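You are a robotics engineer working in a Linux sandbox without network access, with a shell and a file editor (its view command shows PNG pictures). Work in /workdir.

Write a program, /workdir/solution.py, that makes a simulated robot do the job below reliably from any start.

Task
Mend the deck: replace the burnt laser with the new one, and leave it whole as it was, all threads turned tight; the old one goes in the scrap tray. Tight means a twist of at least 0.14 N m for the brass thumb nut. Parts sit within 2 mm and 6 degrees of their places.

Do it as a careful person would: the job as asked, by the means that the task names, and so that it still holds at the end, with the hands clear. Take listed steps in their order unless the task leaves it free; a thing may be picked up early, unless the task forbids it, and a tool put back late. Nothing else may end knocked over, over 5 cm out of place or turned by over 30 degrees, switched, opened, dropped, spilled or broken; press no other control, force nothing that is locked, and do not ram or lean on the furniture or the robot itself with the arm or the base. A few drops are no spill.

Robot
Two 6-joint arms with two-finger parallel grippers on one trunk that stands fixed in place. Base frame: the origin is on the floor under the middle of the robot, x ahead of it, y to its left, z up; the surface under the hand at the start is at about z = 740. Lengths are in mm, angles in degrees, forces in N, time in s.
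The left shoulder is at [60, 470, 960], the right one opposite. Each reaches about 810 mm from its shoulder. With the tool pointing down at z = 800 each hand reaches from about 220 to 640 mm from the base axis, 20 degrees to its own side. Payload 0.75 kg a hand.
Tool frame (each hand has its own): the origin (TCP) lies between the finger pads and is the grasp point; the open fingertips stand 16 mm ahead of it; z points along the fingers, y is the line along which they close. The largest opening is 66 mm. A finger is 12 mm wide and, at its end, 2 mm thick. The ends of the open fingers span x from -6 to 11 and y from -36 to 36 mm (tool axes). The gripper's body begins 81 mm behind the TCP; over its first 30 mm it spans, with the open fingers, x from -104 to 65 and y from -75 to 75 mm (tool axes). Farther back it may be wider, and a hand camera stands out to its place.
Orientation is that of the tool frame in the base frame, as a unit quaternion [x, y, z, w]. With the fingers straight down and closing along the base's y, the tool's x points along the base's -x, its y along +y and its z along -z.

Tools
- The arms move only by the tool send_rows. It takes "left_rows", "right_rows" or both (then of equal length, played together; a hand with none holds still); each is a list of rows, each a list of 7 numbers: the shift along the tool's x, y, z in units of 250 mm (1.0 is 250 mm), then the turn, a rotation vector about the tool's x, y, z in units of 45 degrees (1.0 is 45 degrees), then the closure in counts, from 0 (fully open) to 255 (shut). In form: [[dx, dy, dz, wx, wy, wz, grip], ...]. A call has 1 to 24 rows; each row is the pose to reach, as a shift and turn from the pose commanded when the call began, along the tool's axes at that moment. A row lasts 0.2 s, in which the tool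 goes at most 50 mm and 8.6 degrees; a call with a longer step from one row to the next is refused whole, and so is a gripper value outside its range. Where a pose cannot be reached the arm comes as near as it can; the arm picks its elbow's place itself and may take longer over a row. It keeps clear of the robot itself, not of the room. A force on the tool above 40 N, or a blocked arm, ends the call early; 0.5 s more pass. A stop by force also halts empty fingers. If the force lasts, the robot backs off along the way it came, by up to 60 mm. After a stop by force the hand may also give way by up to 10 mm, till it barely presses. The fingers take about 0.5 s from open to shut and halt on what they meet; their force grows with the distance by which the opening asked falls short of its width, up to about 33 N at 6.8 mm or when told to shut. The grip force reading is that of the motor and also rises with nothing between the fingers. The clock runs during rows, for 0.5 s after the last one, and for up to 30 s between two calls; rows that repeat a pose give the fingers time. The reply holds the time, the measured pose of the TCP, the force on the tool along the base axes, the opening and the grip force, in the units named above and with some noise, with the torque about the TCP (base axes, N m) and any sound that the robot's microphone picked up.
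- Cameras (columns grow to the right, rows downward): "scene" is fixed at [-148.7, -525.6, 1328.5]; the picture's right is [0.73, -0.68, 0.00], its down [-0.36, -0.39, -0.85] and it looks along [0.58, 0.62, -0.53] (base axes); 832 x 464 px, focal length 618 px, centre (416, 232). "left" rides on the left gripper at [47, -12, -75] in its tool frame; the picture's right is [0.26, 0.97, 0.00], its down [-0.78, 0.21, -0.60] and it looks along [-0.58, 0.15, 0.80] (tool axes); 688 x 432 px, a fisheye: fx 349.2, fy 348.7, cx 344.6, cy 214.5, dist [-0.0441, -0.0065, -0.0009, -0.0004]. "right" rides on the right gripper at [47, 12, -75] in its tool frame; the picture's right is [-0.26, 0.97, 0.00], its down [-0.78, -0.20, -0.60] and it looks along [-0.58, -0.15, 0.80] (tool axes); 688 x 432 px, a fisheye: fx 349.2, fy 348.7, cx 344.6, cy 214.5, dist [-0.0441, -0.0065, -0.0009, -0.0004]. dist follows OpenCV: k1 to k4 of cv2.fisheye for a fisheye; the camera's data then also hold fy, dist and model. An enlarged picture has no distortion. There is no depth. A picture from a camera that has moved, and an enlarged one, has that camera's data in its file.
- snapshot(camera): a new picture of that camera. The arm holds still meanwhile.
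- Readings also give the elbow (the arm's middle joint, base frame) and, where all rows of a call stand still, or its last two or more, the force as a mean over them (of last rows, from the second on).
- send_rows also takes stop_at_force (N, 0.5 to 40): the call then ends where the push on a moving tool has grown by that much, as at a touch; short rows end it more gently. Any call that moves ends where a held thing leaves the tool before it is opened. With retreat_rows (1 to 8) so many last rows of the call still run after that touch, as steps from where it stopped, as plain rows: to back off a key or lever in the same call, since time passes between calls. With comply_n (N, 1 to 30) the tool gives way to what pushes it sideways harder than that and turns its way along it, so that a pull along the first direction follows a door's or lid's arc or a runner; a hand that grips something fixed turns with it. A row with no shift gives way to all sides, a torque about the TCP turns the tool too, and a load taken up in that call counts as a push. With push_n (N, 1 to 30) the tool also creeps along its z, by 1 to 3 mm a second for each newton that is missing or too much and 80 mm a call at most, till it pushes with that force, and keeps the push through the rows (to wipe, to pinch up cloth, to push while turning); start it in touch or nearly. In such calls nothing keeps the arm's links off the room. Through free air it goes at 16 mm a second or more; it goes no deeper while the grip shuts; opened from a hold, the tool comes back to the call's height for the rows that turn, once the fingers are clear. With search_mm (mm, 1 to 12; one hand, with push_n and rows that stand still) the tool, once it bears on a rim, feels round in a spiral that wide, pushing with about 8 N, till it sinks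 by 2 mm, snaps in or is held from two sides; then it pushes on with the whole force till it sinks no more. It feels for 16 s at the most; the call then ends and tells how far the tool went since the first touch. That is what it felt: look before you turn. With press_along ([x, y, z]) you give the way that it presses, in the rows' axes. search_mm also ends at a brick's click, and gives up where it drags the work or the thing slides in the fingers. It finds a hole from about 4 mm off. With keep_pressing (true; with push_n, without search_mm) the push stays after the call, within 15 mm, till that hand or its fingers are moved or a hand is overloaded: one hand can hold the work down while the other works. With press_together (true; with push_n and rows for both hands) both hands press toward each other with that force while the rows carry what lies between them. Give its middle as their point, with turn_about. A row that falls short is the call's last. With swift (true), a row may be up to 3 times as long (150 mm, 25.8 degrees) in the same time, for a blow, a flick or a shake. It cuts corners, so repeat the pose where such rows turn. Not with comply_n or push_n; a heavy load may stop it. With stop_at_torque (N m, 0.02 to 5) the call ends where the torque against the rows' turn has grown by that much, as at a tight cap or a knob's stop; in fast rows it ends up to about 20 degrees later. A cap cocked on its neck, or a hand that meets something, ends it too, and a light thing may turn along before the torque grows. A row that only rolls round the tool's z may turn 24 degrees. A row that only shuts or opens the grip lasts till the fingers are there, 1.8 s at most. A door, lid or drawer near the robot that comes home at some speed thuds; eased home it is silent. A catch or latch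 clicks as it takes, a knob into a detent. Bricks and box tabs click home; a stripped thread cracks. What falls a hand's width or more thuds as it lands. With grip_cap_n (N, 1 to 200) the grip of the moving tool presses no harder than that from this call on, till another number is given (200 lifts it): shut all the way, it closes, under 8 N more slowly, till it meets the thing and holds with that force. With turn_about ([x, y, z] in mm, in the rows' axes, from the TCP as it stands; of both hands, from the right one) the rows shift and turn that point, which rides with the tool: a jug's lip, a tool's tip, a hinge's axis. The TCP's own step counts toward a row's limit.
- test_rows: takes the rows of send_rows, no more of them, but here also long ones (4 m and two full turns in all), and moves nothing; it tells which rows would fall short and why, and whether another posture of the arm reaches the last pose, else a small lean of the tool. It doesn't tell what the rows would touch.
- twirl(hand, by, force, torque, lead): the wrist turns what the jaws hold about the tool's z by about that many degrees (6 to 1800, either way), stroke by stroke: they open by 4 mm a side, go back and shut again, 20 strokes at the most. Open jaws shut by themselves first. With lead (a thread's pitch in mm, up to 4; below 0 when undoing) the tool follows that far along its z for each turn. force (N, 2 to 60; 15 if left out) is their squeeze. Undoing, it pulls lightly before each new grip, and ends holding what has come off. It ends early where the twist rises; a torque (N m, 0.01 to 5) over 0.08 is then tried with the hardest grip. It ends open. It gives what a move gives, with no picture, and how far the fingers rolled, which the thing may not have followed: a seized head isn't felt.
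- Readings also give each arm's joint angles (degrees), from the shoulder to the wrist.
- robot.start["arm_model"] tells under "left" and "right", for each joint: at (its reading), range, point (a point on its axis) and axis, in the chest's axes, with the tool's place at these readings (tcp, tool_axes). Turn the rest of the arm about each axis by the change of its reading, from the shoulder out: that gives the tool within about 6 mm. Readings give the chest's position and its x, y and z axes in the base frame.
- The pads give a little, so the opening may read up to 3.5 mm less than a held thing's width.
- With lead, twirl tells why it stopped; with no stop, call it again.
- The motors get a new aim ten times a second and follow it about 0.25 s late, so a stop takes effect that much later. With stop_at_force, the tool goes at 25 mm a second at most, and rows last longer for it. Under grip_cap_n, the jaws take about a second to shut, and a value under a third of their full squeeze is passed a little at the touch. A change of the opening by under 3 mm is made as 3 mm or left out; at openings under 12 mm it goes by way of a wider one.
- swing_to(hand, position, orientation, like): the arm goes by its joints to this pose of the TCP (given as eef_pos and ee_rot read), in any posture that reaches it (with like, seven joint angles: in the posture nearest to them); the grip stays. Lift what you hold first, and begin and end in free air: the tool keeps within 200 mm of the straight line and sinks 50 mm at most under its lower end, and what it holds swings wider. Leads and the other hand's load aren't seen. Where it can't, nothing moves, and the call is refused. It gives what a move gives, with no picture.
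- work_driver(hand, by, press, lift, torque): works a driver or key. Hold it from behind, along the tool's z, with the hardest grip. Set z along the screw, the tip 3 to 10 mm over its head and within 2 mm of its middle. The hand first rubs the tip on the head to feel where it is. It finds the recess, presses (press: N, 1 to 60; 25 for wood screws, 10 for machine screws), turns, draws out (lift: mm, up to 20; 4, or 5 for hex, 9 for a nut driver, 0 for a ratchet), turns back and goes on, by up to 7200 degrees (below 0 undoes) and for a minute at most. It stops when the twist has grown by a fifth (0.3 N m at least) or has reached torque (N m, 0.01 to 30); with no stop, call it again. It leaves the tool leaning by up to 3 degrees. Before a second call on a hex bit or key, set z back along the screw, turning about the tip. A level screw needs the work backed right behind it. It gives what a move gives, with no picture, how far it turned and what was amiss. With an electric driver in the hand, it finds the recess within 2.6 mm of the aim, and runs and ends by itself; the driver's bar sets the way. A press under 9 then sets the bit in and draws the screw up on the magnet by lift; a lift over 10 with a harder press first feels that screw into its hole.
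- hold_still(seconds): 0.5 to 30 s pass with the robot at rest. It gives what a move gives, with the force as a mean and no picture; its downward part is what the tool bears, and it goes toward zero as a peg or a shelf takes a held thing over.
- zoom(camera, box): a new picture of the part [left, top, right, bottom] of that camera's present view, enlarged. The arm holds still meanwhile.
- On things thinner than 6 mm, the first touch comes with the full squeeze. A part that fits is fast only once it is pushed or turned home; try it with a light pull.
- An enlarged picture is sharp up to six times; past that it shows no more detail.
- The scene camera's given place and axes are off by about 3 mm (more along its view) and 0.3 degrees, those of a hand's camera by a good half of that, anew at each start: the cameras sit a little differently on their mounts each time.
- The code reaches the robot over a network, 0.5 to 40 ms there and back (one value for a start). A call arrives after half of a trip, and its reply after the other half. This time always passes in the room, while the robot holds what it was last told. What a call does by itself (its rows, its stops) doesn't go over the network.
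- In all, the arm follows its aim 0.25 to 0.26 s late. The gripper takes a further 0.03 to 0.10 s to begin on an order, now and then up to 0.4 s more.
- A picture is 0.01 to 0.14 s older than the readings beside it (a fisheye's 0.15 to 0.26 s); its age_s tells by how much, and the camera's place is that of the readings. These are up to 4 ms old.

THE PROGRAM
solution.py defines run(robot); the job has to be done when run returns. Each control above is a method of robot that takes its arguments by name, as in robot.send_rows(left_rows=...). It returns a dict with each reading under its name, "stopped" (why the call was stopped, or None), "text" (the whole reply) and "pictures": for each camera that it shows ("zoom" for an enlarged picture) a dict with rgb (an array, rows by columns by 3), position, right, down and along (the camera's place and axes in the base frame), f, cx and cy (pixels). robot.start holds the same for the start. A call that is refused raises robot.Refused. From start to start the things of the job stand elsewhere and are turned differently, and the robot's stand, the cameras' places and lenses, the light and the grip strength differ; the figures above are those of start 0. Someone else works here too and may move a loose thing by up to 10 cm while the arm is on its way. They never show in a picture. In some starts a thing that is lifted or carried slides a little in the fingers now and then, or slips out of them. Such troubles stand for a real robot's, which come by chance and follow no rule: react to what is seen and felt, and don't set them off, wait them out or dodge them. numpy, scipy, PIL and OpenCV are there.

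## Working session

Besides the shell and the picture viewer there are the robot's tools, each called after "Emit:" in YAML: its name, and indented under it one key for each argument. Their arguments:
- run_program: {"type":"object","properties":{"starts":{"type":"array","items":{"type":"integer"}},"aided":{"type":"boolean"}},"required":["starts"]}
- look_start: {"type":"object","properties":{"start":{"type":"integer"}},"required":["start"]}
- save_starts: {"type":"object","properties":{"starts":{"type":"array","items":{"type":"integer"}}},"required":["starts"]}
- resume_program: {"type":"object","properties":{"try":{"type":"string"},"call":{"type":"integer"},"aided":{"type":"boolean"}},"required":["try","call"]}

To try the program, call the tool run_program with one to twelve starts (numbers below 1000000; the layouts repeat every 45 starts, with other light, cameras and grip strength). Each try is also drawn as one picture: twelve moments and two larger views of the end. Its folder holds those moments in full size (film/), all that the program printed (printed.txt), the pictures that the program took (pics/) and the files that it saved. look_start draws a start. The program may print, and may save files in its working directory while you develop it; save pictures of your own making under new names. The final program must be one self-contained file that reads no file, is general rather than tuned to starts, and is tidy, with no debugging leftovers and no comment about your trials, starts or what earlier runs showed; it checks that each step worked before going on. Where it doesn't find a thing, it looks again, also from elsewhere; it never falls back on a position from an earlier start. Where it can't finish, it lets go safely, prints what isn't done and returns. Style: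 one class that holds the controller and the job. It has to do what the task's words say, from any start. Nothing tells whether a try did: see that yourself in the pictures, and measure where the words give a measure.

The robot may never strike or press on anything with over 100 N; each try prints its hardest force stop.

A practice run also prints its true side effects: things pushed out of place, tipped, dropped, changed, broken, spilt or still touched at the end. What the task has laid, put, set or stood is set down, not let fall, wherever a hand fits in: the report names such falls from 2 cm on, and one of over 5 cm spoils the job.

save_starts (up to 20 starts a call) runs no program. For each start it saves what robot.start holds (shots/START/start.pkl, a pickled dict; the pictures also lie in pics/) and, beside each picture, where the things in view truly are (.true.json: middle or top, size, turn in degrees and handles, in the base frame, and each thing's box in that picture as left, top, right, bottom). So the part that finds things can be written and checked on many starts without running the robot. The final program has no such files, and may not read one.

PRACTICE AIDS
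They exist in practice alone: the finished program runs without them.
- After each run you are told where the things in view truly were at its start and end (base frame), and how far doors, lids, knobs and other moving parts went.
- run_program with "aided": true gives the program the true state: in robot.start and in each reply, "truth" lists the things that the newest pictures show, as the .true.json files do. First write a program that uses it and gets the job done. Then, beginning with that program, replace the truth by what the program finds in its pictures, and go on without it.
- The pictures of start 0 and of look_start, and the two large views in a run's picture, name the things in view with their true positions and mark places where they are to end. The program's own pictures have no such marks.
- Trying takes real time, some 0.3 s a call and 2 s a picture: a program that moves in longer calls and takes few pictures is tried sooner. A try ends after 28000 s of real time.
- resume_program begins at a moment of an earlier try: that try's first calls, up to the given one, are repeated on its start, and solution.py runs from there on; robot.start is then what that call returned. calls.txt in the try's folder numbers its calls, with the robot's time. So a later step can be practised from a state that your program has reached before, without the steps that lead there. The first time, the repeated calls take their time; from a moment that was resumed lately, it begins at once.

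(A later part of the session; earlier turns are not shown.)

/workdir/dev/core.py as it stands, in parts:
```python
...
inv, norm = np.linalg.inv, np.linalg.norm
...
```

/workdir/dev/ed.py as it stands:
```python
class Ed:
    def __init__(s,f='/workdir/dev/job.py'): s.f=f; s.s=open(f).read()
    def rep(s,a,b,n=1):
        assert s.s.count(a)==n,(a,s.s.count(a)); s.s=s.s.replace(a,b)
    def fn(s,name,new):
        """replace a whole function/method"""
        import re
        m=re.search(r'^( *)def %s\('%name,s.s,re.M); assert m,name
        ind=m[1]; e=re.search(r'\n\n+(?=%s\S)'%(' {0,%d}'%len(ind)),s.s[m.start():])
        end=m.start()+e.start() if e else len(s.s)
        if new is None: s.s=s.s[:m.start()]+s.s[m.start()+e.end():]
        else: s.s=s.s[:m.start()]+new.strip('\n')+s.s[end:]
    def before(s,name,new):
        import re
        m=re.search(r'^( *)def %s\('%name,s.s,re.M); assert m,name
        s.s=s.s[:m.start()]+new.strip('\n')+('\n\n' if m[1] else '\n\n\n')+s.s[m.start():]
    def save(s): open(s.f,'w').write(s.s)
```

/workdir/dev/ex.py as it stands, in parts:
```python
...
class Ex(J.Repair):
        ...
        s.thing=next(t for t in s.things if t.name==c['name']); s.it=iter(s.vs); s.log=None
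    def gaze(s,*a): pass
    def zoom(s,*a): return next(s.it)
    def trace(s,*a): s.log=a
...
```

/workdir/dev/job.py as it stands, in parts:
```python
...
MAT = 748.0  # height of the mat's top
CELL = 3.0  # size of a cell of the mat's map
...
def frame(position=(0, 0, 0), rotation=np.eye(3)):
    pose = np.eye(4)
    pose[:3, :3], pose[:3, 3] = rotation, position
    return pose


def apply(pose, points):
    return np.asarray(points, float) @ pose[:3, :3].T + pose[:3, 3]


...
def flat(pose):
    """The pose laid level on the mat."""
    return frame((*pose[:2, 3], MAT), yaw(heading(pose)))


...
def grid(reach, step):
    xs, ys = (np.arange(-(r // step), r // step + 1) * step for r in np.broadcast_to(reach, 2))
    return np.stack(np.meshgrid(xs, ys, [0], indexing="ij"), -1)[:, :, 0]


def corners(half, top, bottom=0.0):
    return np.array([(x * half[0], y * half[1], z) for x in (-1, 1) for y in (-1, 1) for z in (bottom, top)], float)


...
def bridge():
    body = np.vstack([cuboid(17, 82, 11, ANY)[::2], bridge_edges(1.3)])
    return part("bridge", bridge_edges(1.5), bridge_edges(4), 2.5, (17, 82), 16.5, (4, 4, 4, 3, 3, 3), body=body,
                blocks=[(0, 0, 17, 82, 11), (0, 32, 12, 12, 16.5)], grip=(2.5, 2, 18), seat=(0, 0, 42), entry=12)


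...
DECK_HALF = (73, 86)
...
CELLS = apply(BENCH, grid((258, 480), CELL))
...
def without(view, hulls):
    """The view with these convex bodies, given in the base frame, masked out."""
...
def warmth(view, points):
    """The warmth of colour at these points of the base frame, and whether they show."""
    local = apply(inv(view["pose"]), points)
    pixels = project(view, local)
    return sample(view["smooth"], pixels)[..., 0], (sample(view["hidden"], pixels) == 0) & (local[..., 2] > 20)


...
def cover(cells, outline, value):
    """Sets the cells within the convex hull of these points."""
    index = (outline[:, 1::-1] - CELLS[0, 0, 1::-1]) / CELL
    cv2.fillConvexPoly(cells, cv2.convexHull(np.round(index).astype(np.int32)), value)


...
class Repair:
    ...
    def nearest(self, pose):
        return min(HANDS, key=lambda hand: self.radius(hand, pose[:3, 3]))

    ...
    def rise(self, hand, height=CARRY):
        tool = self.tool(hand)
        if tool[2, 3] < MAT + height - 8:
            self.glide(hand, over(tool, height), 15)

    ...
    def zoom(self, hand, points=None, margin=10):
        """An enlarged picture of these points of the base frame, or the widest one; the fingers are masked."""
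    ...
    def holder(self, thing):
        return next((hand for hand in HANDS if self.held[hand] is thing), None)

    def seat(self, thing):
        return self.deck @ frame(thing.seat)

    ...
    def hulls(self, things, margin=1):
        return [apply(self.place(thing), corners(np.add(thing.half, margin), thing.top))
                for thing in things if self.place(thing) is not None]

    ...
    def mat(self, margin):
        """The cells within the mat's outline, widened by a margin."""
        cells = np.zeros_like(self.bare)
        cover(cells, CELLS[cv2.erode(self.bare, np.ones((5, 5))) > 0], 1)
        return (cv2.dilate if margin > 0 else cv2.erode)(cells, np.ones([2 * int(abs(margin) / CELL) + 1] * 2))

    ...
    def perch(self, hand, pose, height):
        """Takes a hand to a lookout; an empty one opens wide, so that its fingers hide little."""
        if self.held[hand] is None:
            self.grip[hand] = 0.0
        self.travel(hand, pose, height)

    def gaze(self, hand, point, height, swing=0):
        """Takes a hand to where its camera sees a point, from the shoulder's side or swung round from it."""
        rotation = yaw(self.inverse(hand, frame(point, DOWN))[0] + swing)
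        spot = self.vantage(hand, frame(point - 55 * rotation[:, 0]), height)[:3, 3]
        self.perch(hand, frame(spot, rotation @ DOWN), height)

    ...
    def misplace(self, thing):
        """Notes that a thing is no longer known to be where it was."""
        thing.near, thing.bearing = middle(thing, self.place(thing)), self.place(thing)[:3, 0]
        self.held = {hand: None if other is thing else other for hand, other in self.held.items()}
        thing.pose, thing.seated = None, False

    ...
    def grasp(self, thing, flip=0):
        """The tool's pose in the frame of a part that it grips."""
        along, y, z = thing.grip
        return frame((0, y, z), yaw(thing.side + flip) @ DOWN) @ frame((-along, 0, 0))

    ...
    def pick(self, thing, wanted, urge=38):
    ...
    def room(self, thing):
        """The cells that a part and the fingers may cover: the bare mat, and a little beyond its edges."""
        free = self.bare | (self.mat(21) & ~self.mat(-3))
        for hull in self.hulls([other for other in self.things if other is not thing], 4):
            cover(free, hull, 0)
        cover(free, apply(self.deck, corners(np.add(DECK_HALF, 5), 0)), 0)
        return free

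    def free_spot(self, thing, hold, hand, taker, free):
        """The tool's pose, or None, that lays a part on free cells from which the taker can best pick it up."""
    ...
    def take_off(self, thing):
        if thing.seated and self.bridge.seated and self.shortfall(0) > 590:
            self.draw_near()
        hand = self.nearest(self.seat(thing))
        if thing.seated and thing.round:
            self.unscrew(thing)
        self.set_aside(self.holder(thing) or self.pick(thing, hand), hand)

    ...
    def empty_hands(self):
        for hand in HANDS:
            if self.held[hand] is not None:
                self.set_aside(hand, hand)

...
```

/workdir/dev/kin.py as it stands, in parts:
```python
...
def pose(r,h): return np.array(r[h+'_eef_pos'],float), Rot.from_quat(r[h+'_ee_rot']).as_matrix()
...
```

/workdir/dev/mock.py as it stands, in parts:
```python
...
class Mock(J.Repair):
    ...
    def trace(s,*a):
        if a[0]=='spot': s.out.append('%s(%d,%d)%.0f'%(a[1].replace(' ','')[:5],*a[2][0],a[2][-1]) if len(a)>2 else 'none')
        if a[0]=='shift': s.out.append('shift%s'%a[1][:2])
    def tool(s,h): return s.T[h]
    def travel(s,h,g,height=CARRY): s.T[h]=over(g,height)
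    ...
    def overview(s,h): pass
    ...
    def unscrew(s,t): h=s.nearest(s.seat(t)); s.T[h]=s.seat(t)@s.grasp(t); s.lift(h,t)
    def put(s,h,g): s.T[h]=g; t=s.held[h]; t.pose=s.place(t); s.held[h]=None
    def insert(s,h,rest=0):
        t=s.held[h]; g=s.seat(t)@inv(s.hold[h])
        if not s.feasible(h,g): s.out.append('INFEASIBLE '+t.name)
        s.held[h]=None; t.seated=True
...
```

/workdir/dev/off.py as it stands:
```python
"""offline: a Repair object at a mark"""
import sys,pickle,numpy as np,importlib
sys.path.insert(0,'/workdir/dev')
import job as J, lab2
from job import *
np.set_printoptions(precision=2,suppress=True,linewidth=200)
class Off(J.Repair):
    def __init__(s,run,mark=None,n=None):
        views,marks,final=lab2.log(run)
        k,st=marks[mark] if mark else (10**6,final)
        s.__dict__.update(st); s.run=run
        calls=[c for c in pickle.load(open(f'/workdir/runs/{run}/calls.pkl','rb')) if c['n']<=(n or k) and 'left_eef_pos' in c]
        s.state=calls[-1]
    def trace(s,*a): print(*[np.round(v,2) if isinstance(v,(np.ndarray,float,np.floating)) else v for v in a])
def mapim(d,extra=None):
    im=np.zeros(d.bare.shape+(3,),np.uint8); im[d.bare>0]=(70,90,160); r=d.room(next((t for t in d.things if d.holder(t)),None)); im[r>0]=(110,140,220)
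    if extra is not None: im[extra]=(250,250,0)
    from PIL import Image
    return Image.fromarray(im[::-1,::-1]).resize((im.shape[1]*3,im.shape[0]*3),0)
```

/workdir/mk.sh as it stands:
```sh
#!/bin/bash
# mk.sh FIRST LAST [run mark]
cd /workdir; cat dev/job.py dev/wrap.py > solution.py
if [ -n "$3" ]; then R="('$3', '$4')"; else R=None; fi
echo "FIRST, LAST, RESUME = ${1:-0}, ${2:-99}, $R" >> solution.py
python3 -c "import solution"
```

```bash
cd /workdir && python3 - <<'E'
import sys; sys.path.insert(0,'dev')
from ed import Ed
e=Ed()
e.fn('overview','''    def overview(self, hand):
        """A wide picture, with the known things masked. Notes where the mat is bare and what has been moved."""
        view = self.zoom(hand)
        for thing in self.things:
            if thing.pose is not None and not thing.seated and thing is not self.tray and self.holder(thing) is None:
                warm, shows = warmth(view, apply(flat(thing.pose), grid(np.add(thing.half, 9), CELL)))
                if np.mean(shows & (warm < self.blue)) > .95:
                    self.misplace(thing)
        view = without(view, self.hulls(self.things, 3) + [apply(self.deck, corners(np.add(DECK_HALF, 3), 32))])
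        warm, shows = warmth(view, CELLS)
        slant = norm(CELLS - view["pose"][:3, 3], axis=2) / (view["pose"][2, 3] - MAT)
        shows &= slant < 2.2
        if shows.sum() > 1000:
            self.blue = min(np.percentile(warm[shows], 8) + .15, -.12)
        self.bare |= shows & (warm < self.blue)
        covered = (shows & (slant < 1.45) & (warm > self.blue + .05)) & self.mat(-6)
        self.bare[cv2.dilate(cv2.erode(covered, np.ones((3, 3))), np.ones((5, 5))) > 0] = 0
        return view
''')
e.rep("self.blue, self.leaflet = None, None","self.blue, self.leaflet = -.2, None  # the warmth under which the mat is bare; the leaflet's x")
e.fn('set_aside','''    def plan_spot(self, thing, hold, hand, taker):
        """Like free_spot. The bridge is hardest to place, so room is kept for it while it is still to come off."""
        free, goal = self.room(thing), None
        if self.bridge.seated and not self.new.seated and thing is not self.bridge:
            carrier, carried = self.nearest(self.seat(self.bridge)), inv(self.grasp(self.bridge))
            kept, rest = self.free_spot(self.bridge, carried, carrier, carrier, free), free.copy()
            if kept is not None:
                cover(rest, apply(kept @ carried, corners(np.add(self.bridge.half, 4), 0)), 0)
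                goal = self.free_spot(thing, hold, hand, taker, rest)
        return self.free_spot(thing, hold, hand, taker, free) if goal is None else goal

    def bare_spot(self, thing, hold, hand, taker):
        """The tool's pose, or None, that lays a part on a spot which has just been looked at."""
        lookouts = [pose for owner, pose in self.lookouts() if owner == hand]
        for _ in range(8):
            goal, bare = self.plan_spot(thing, hold, hand, taker), self.bare.copy()
            if goal is None and not lookouts:
                break
            if goal is None:
                self.perch(hand, lookouts.pop(0), 200)
            elif self.held[hand] is None:
                self.gaze(hand, goal[:3, 3], 170)
            else:
                self.travel(hand, goal)
            self.overview(hand)
            lost = CELLS[bare > self.bare]
            self.trace("lost", len(lost), goal is not None and int(np.sum(norm((lost - goal[:3, 3])[:, :2], axis=1) < max(thing.half) + 22)))
            if goal is not None and np.all(norm((lost - goal[:3, 3])[:, :2], axis=1) > max(thing.half) + 22):
                break
        return goal

    def set_aside(self, hand, taker):
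        """Lays the held part on the mat for the taker."""
        thing, hold = self.held[hand], self.hold[hand]
        self.rise(hand)
        self.overview(hand)
        goal = self.bare_spot(thing, hold, hand, taker)
        if goal is None:
            raise RuntimeError(f"there is no room for the {thing.name}")
        try:
            self.put(hand, goal)
        except RuntimeError:
            if self.held[hand] is not None:
                cover(self.bare, apply(goal @ hold, corners(thing.half, thing.top)), 0)
            raise

    def make_room(self, hand):
        """Looks for the bridge's spot beforehand, as it hides that once it is held; moves parts that are in the way."""
        self.empty_hands()
        for thing in (self.new, *self.nuts):
            if self.bare_spot(self.bridge, inv(self.grasp(self.bridge)), hand, hand) is not None:
                return
            taker = self.nearest(self.seat(thing))
            self.set_aside(self.pick(thing, taker), taker)
''')
e.rep('''            self.unscrew(thing)
''','''            self.unscrew(thing)
        elif thing.seated and thing is self.bridge:
            self.make_room(hand)
''')
e.rep('''                    view = without(view, self.hulls([thing], 3))
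''','''                    view = without(view, self.hulls([thing], 3))
                    if thing.pose is not None and self.nearest(thing.pose) != hand:  # seen from too far to be exact
                        self.misplace(thing)
''')
e.save()
E
cat dev/mock.py
```

```text
import sys,pickle,numpy as np,time
sys.path.insert(0,'/workdir/dev')
import job as J, lab2
from job import *
from off import mapim
np.set_printoptions(precision=0,suppress=True,linewidth=200)
class R: start=dict(time=0); Refused=KeyError
class Mock(J.Repair):
    def __init__(s,st):
        J.Repair.__init__(s,R); s.bare=st['bare'].copy(); s.deck=s.home=st['deck']; s.leaflet=st['leaflet']; s.tray.pose=st['tray']; s.new.pose=st['new']; s.offset=st['offset']; s.out=[]
        s.T={h:frame((330,400*SIDE[h],990),DOWN) for h in HANDS}
        mat=np.zeros_like(s.bare); cover(mat,CELLS[cv2.erode(s.bare,np.ones((5,5)))>0],1); s.matcells=mat
    def trace(s,*a):
        if a[0]=='spot': s.out.append('%s(%d,%d)%.0f'%(a[1].replace(' ','')[:5],*a[2][0],a[2][-1]) if len(a)>2 else 'none')
        if a[0]=='shift': s.out.append('shift%s'%a[1][:2])
    def tool(s,h): return s.T[h]
    def travel(s,h,g,height=CARRY): s.T[h]=over(g,height)
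    def glide(s,h,g,*a,**k): s.T[h]=g
    def overview(s,h): pass
    def sight(s,*a): pass
    def drag(s,target):
        old=np.zeros_like(s.bare); cover(old,apply(s.deck,corners(np.add(DECK_HALF,14),0)),1); s.bare|=old&s.matcells; s.deck=target
    def straddle(s,h,t,g): s.T[h]=s.place(t)@g
    def clasp(s,*a): pass
    def lift(s,h,t):
        if t is s.new:
            old=np.zeros_like(s.bare); cover(old,s.hulls([t],10)[0],1); s.bare|=old&s.matcells
        s.hold[h]=inv(s.T[h])@s.place(t); s.held[h],t.seated=t,False
    def unscrew(s,t): h=s.nearest(s.seat(t)); s.T[h]=s.seat(t)@s.grasp(t); s.lift(h,t)
    def put(s,h,g): s.T[h]=g; t=s.held[h]; t.pose=s.place(t); s.held[h]=None
    def insert(s,h,rest=0):
        t=s.held[h]; g=s.seat(t)@inv(s.hold[h])
        if not s.feasible(h,g): s.out.append('INFEASIBLE '+t.name)
        s.held[h]=None; t.seated=True
def play(st):
    m=Mock(st)
    try:
        m.draw_near()
        for t in (*m.nuts,m.bridge,m.clip): m.take_off(t)
        m.scrap()
        for t in (m.new,m.clip,m.bridge,*m.nuts): h=m.nearest(m.seat(t)); m.fetch(t,h); m.insert(h)
    except RuntimeError as e: m.out.append('FAIL '+str(e))
    return m
if __name__=='__main__':
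    L=pickle.load(open('/workdir/dev/layouts.pkl','rb'))
    for k in [int(a) for a in sys.argv[1:]] or sorted(L):
        for run,st in L[k][-1:]:
            m=play(st); print(k,run[:3],st['deck'][:2,3],*m.out,flush=True)
```

```bash
cd /workdir && python3 - <<'E'
s=open('dev/mock.py').read()
s=s.replace("        for t in (*m.nuts,m.bridge,m.clip): m.take_off(t)\n","""        for t in m.nuts: m.take_off(t)
        if os.environ.get('MOVE'):
            h=m.nearest(m.seat(m.bridge)); g=m.plan_spot(m.bridge,inv(m.grasp(m.bridge)),h,h)
            old=np.zeros_like(m.bare); cover(old,m.hulls([m.new],10)[0],1); m.bare|=old&m.matcells
            m.new.pose=frame((*g[:2,3],MAT),m.new.pose[:3,:3]); m.out=['moved']
        for t in (m.bridge,m.clip): m.take_off(t)
""").replace("import sys,","import os,sys,").replace("    def tool(s,h)","    def gaze(s,*a): pass\n    def tool(s,h)")
open('dev/mock.py','w').write(s)
E
(MOVE=1 python3 dev/mock.py 6 7 8 13 14 | cut -c1-330 > dev/mock1.out &  MOVE=1 python3 dev/mock.py 16 22 39 42 43 | cut -c1-330 > dev/mock2.out; wait); cat dev/mock1.out dev/mock2.out; ./mk.sh 0 99
```

```text
6 051 [469.  59.] moved bridg(420,3)-26 bridg(420,4)-62 clip(414,319)5
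7 026 [420.  61.] moved bridg(285,274)6 bridg(285,274)6 clip(345,160)9 newla(348,241)19
8 026 [516. -90.] moved bridg(429,-353)4 bridg(429,-353)4 clip(486,-311)6 burnt(399,13)1
13 026 [366. -93.] moved bridg(366,-350)6 bridg(366,-350)6 clip(330,-227)10 burnt(300,37)11
14 030 [424.  64.] moved bridg(462,283)2 bridg(462,283)2 clip(297,295)8
16 030 [462. -86.] moved bridg(324,-281)-1 bridg(324,-281)-1 clip(429,-347)12 burnt(333,-1)2
22 043 [526. -92.] moved bridg(489,-323)-2 bridg(489,-323)-2 clip(393,-356)12 burnt(396,16)-13
39 023 [513. -93.] moved bridg(549,-332)-2 bridg(549,-332)-2 clip(372,-332)13 burnt(393,16)-1
42 047 [372.   9.] moved bridg(264,226)-3 bridg(264,226)-3 clip(330,-155)15 newla(252,-44)-4
43 051 [368.  13.] moved bridg(255,-14)-20 bridg(255,-14)-20 clip(333,-152)15 newla(254,112)-28 newla(300,-212)7
```

Emit:
run_program:
  starts: [143,132,96,104]
  aided: true

```text
start 143: the program ran to its end; ended at 450 s after 352 calls; force stops 0; side effects: drive chassis was pushed out of place; picture: runs/059_start143/film.png
truly, at the start (base frame, mm): new laser middle [488.0, -283.0, 756.0], turned -29.0 degrees; clamp bridge middle [515.0, -90.0, 798.0], turned -90.0 degrees; laser clip middle [515.0, -126.0, 782.0], turned -90.0 degrees; brass thumb nut middle [515.0, -20.0, 808.0], turned -90.0 degrees; brass thumb nut middle [515.0, -160.0, 808.0], turned -90.0 degrees; burnt laser middle [515.0, -116.0, 776.0], turned -90.0 degrees; scrap tray top [505.0, 77.0, 752.0], turned 64.0 degrees; scrap tray middle [505.0, 77.0, 759.0], turned 64.0 degrees; blue job tray middle [475.0, -90.0, 767.0], turned -90.0 degrees; drive deck chassis middle [515.0, -90.0, 779.0], turned -90.0 degrees; leaflet middle [730.0, -90.0, 873.0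], turned -90.0 degrees
truly, at the end (base frame, mm): new laser middle [488.0, -283.0, 756.0], turned -29.0 degrees; clamp bridge middle [408.0, -309.0, 755.0], turned -28.0 degrees; laser clip middle [379.0, -351.0, 754.0], turned -118.0 degrees; brass thumb nut middle [402.0, -23.0, 754.0], turned -42.0 degrees; brass thumb nut middle [550.0, -319.0, 754.0], turned 4.0 degrees; burnt laser middle [429.0, 113.0, 756.0], turned -66.0 degrees; scrap tray top [506.0, 76.0, 751.0], turned 64.0 degrees; drive deck chassis middle [452.0, -159.0, 779.0], turned -88.0 degrees; blue job tray middle [475.0, -90.0, 767.0], turned -90.0 degrees; scrap tray middle [506.0, 76.0, 758.0], turned 64.0 degrees
368 s: something lies under the burnt laser
376 s: something lies under the burnt laser
386 s: something lies under the burnt laser
394 s: something lies under the burnt laser
403 s: something lies under the burnt laser
412 s: something lies under the burnt laser
422 s: something lies under the burnt laser
431 s: something lies under the burnt laser
Not done: put the burnt laser in the scrap tray; fit the new laser; fit the clip; fit the bridge; fasten the right nut; fasten the left nut; push the deck back

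start 132: the program ran to its end; ended at 970 s after 770 calls; force stops 0; side effects: none; picture: runs/059_start132/film.png
truly, at the start (base frame, mm): new laser middle [419.0, -133.0, 762.0], turned 130.0 degrees; clamp bridge middle [365.0, 10.0, 798.0], turned -90.0 degrees; laser clip middle [365.0, -26.0, 782.0], turned -90.0 degrees; brass thumb nut middle [365.0, 80.0, 808.0], turned -90.0 degrees; brass thumb nut middle [365.0, -60.0, 808.0], turned -90.0 degrees; burnt laser middle [365.0, -16.0, 776.0], turned -90.0 degrees; scrap tray top [337.0, 171.0, 752.0], turned 85.0 degrees; scrap tray middle [337.0, 171.0, 759.0], turned 85.0 degrees; drive deck chassis middle [365.0, 10.0, 779.0], turned -90.0 degrees; blue job tray middle [325.0, 10.0, 767.0], turned -90.0 degrees; leaflet middle [580.0, 10.0, 873.0], turned -90.0 degrees
truly, at the end (base frame, mm): new laser middle [357.0, -17.0, 776.0], turned -90.0 degrees; clamp bridge middle [356.0, 8.0, 798.0], turned -90.0 degrees; laser clip middle [356.0, -27.0, 782.0], turned -90.0 degrees; brass thumb nut middle [356.0, 79.0, 808.0], turned -16.0 degrees; brass thumb nut middle [356.0, -61.0, 808.0], turned 121.0 degrees; burnt laser middle [337.0, 170.0, 760.0], turned -90.0 degrees; scrap tray top [337.0, 171.0, 752.0], turned 85.0 degrees; scrap tray middle [337.0, 171.0, 759.0], turned 85.0 degrees; white parts box inner wall middle [272.0, -700.0, 741.0], turned to 0.0 degrees (shut 90.0, open 0.0); white parts box wall top middle [272.0, -725.0, 741.0], turned to -0.0 degrees (shut 90.0, open 0.0); white parts box left front ear middle [381.0, -749.0, 741.0], turned to -0.0 degrees (shut 90.0, open 0.0); white parts box front wall middle [272.0, -751.0, 741.0], turned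 to -0.0 degrees (shut 90.0, open 0.0)
truly, parts that move: white parts box inner wall turns from 90 (shut) to 0 (open) degrees: 0 at the start, 0 to 0 on the way, 0 at the end; white parts box wall top turns from 90 (shut) to 0 (open) degrees: -0 at the start, -0 to -0 on the way, -0 at the end; white parts box left front ear turns from 90 (shut) to 0 (open) degrees: -0 at the start, -0 to -0 on the way, -0 at the end; white parts box front wall turns from 90 (shut) to 0 (open) degrees: -0 at the start, -0 to -0 on the way, -0 at the end
385 s: the new laser slipped from the right hand
601 s: the right nut is not where it was
674 s: the right nut did not enter its seat
The deck is mended.

start 96: the program ran to its end; ended at 850 s after 660 calls; force stops 0; side effects: none; picture: runs/059_start96/film.png
truly, at the start (base frame, mm): new laser middle [451.0, -115.0, 756.0], turned 19.0 degrees; clamp bridge middle [465.0, 60.0, 798.0], turned -90.0 degrees; laser clip middle [465.0, 24.0, 782.0], turned -90.0 degrees; brass thumb nut middle [465.0, 130.0, 808.0], turned -90.0 degrees; brass thumb nut middle [465.0, -10.0, 808.0], turned -90.0 degrees; burnt laser middle [465.0, 34.0, 776.0], turned -90.0 degrees; scrap tray top [480.0, 275.0, 752.0], turned -90.0 degrees; blue job tray middle [425.0, 60.0, 767.0], turned -90.0 degrees; drive deck chassis middle [465.0, 60.0, 779.0], turned -90.0 degrees; scrap tray middle [480.0, 275.0, 759.0], turned -90.0 degrees; leaflet middle [680.0, 60.0, 873.0], turned -90.0 degrees
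truly, at the end (base frame, mm): new laser middle [463.0, 37.0, 776.0], turned -89.0 degrees; clamp bridge middle [463.0, 63.0, 798.0], turned -89.0 degrees; laser clip middle [464.0, 27.0, 782.0], turned -89.0 degrees; brass thumb nut middle [462.0, 133.0, 808.0], turned -5.0 degrees; brass thumb nut middle [464.0, -7.0, 808.0], turned -12.0 degrees; burnt laser middle [481.0, 273.0, 760.0], turned -90.0 degrees; scrap tray top [480.0, 275.0, 752.0], turned -90.0 degrees; scrap tray middle [480.0, 275.0, 759.0], turned -90.0 degrees; white parts box inner wall middle [372.0, -650.0, 741.0], turned to 0.0 degrees (shut 90.0, open 0.0); white parts box wall top middle [372.0, -675.0, 741.0], turned to -0.0 degrees (shut 90.0, open 0.0); white parts box front wall middle [372.0, -701.0, 741.0], turned to -0.0 degrees (shut 90.0, open 0.0); white parts box right front ear middle [263.0, -698.0, 741.0], turned to -0.0 degrees (shut 90.0, open 0.0); white parts box left front ear middle [481.0, -698.0, 741.0], turned to -0.0 degrees (shut 90.0, open 0.0); blue job tray middle [425.0, 60.0, 767.0], turned -90.0 degrees; drive deck chassis middle [463.0, 63.0, 779.0], turned -89.0 degrees
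truly, parts that move: white parts box inner wall turns from 90 (shut) to 0 (open) degrees: 0 at the start, 0 to 0 on the way, 0 at the end; white parts box wall top turns from 90 (shut) to 0 (open) degrees: -0 at the start, -0 to -0 on the way, -0 at the end; white parts box front wall turns from 90 (shut) to 0 (open) degrees: -0 at the start, -0 to -0 on the way, -0 at the end; white parts box right front ear turns from 90 (shut) to 0 (open) degrees: -0 at the start, -0 to -0 on the way, -0 at the end; white parts box left front ear turns from 90 (shut) to 0 (open) degrees: -0 at the start, -0 to -0 on the way, -0 at the end
The deck is mended.

start 104: the program ran to its end; ended at 953 s after 735 calls; force stops 0; side effects: none; picture: runs/059_start104/film.png
truly, at the start (base frame, mm): new laser middle [489.0, -63.0, 756.0], turned -96.0 degrees; clamp bridge middle [415.0, 60.0, 798.0], turned -90.0 degrees; laser clip middle [415.0, 24.0, 782.0], turned -90.0 degrees; brass thumb nut middle [415.0, 130.0, 808.0], turned -90.0 degrees; brass thumb nut middle [415.0, -10.0, 808.0], turned -90.0 degrees; burnt laser middle [415.0, 34.0, 776.0], turned -90.0 degrees; scrap tray top [370.0, 218.0, 752.0], turned -171.0 degrees; scrap tray middle [370.0, 218.0, 759.0], turned -171.0 degrees; drive deck chassis middle [415.0, 60.0, 779.0], turned -90.0 degrees; blue job tray middle [375.0, 60.0, 767.0], turned -90.0 degrees; leaflet middle [630.0, 60.0, 873.0], turned -90.0 degrees
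truly, at the end (base frame, mm): new laser middle [402.0, 28.0, 776.0], turned -90.0 degrees; clamp bridge middle [402.0, 54.0, 798.0], turned -90.0 degrees; laser clip middle [402.0, 17.0, 782.0], turned -90.0 degrees; brass thumb nut middle [402.0, 123.0, 808.0], turned -14.0 degrees; brass thumb nut middle [402.0, -17.0, 808.0], turned -8.0 degrees; burnt laser middle [371.0, 219.0, 760.0], turned -88.0 degrees; scrap tray top [370.0, 218.0, 752.0], turned -171.0 degrees; scrap tray middle [370.0, 218.0, 759.0], turned -171.0 degrees; white parts box inner wall middle [322.0, -650.0, 741.0], turned to 0.0 degrees (shut 90.0, open 0.0); white parts box wall top middle [322.0, -675.0, 741.0], turned to -0.0 degrees (shut 90.0, open 0.0); white parts box front wall middle [322.0, -701.0, 741.0], turned to -0.0 degrees (shut 90.0, open 0.0); white parts box left front ear middle [431.0, -699.0, 741.0], turned to -0.0 degrees (shut 90.0, open 0.0); white parts box right front ear middle [213.0, -699.0, 741.0], turned to -0.0 degrees (shut 90.0, open 0.0); blue job tray middle [375.0, 60.0, 767.0], turned -90.0 degrees; drive deck chassis middle [402.0, 53.0, 779.0], turned -90.0 degrees
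truly, parts that move: white parts box inner wall turns from 90 (shut) to 0 (open) degrees: 0 at the start, 0 to 0 on the way, 0 at the end; white parts box wall top turns from 90 (shut) to 0 (open) degrees: -0 at the start, -0 to -0 on the way, -0 at the end; white parts box front wall turns from 90 (shut) to 0 (open) degrees: -0 at the start, -0 to -0 on the way, -0 at the end; white parts box left front ear turns from 90 (shut) to 0 (open) degrees: -0 at the start, -0 to -0 on the way, -0 at the end; white parts box right front ear turns from 90 (shut) to 0 (open) degrees: -0 at the start, -0 to -0 on the way, -0 at the end
441 s: the clip is not where it was
The deck is mended.
```

```bash
cd /workdir; ls runs | tail -15; grep -n "scrap tray\|put burnt\|tray" runs/059_start143/trace.txt | head -60; cat runs/059_start143/printed.txt | tail -30
```

```text
057_start126
057_start128
057_start129
057_start131
057_start132
057_start143
057_start91
057_start94
058_start132
058_start143
058_start91
059_start104
059_start132
059_start143
059_start96
6:  13.9 #12 scan scrap tray 1317 0.79 [516.15  62.9  737.88] 154.2
135: 336.9 #252 put burnt laser [ 0.22  1.12  0.77  0.23 -0.03 -0.33]
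143: 364.1 #273 see scrap tray 0.73 [ 7.03 -4.14 -1.33] [0.01 0.04 0.24]
144: 368.3 #276 put burnt laser [-1.81  0.66 -5.88  0.37  0.41 -0.01]
146: 372.2 #281 see scrap tray 0.71 [-0.58  0.27 -0.03] [ 0.    0.07 -0.13]
147: 376.5 #284 put burnt laser [-2.94  1.48 -5.81  0.46  0.51 -0.14]
149: 381.5 #290 see scrap tray 0.71 [-0.1   0.15  0.01] [-0.    0.06  0.09]
150: 385.9 #293 put burnt laser [-2.73  0.54 -5.56  0.46  0.66 -0.05]
152: 389.7 #298 see scrap tray 0.71 [-0.17 -0.23  0.1 ] [-0.    0.07 -0.06]
153: 394.0 #301 put burnt laser [-1.94  0.54 -5.7   0.1   0.36  0.02]
155: 398.8 #307 see scrap tray 0.72 [-0.71  0.18  0.01] [-0.    0.08 -0.05]
156: 403.1 #310 put burnt laser [-1.48  1.93 -5.55  0.52  0.35 -0.21]
158: 407.7 #316 see scrap tray 0.71 [-0.13  0.12  0.32] [-0.    0.03  0.13]
159: 412.2 #319 put burnt laser [-1.87  1.66 -5.48  0.34  0.49  0.17]
161: 417.3 #325 see scrap tray 0.72 [-0.02  0.1  -0.22] [-0.    0.04  0.01]
162: 421.6 #328 put burnt laser [-2.07  2.46 -8.3   0.47  0.83 -0.12]
164: 426.6 #334 see scrap tray 0.72 [-0.75  0.26 -0.11] [-0.01  0.04  0.06]
165: 430.7 #337 put burnt laser [-2.02  1.94 -8.4   0.5   0.52  0.06]
169: 440.4 #346 put burnt laser [ 0.74  1.35 -0.6   0.09  0.1   0.09]
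368 s: something lies under the burnt laser
376 s: something lies under the burnt laser
386 s: something lies under the burnt laser
394 s: something lies under the burnt laser
403 s: something lies under the burnt laser
412 s: something lies under the burnt laser
422 s: something lies under the burnt laser
431 s: something lies under the burnt laser
Not done: put the burnt laser in the scrap tray; fit the new laser; fit the clip; fit the bridge; fasten the right nut; fasten the left nut; push the deck back
```

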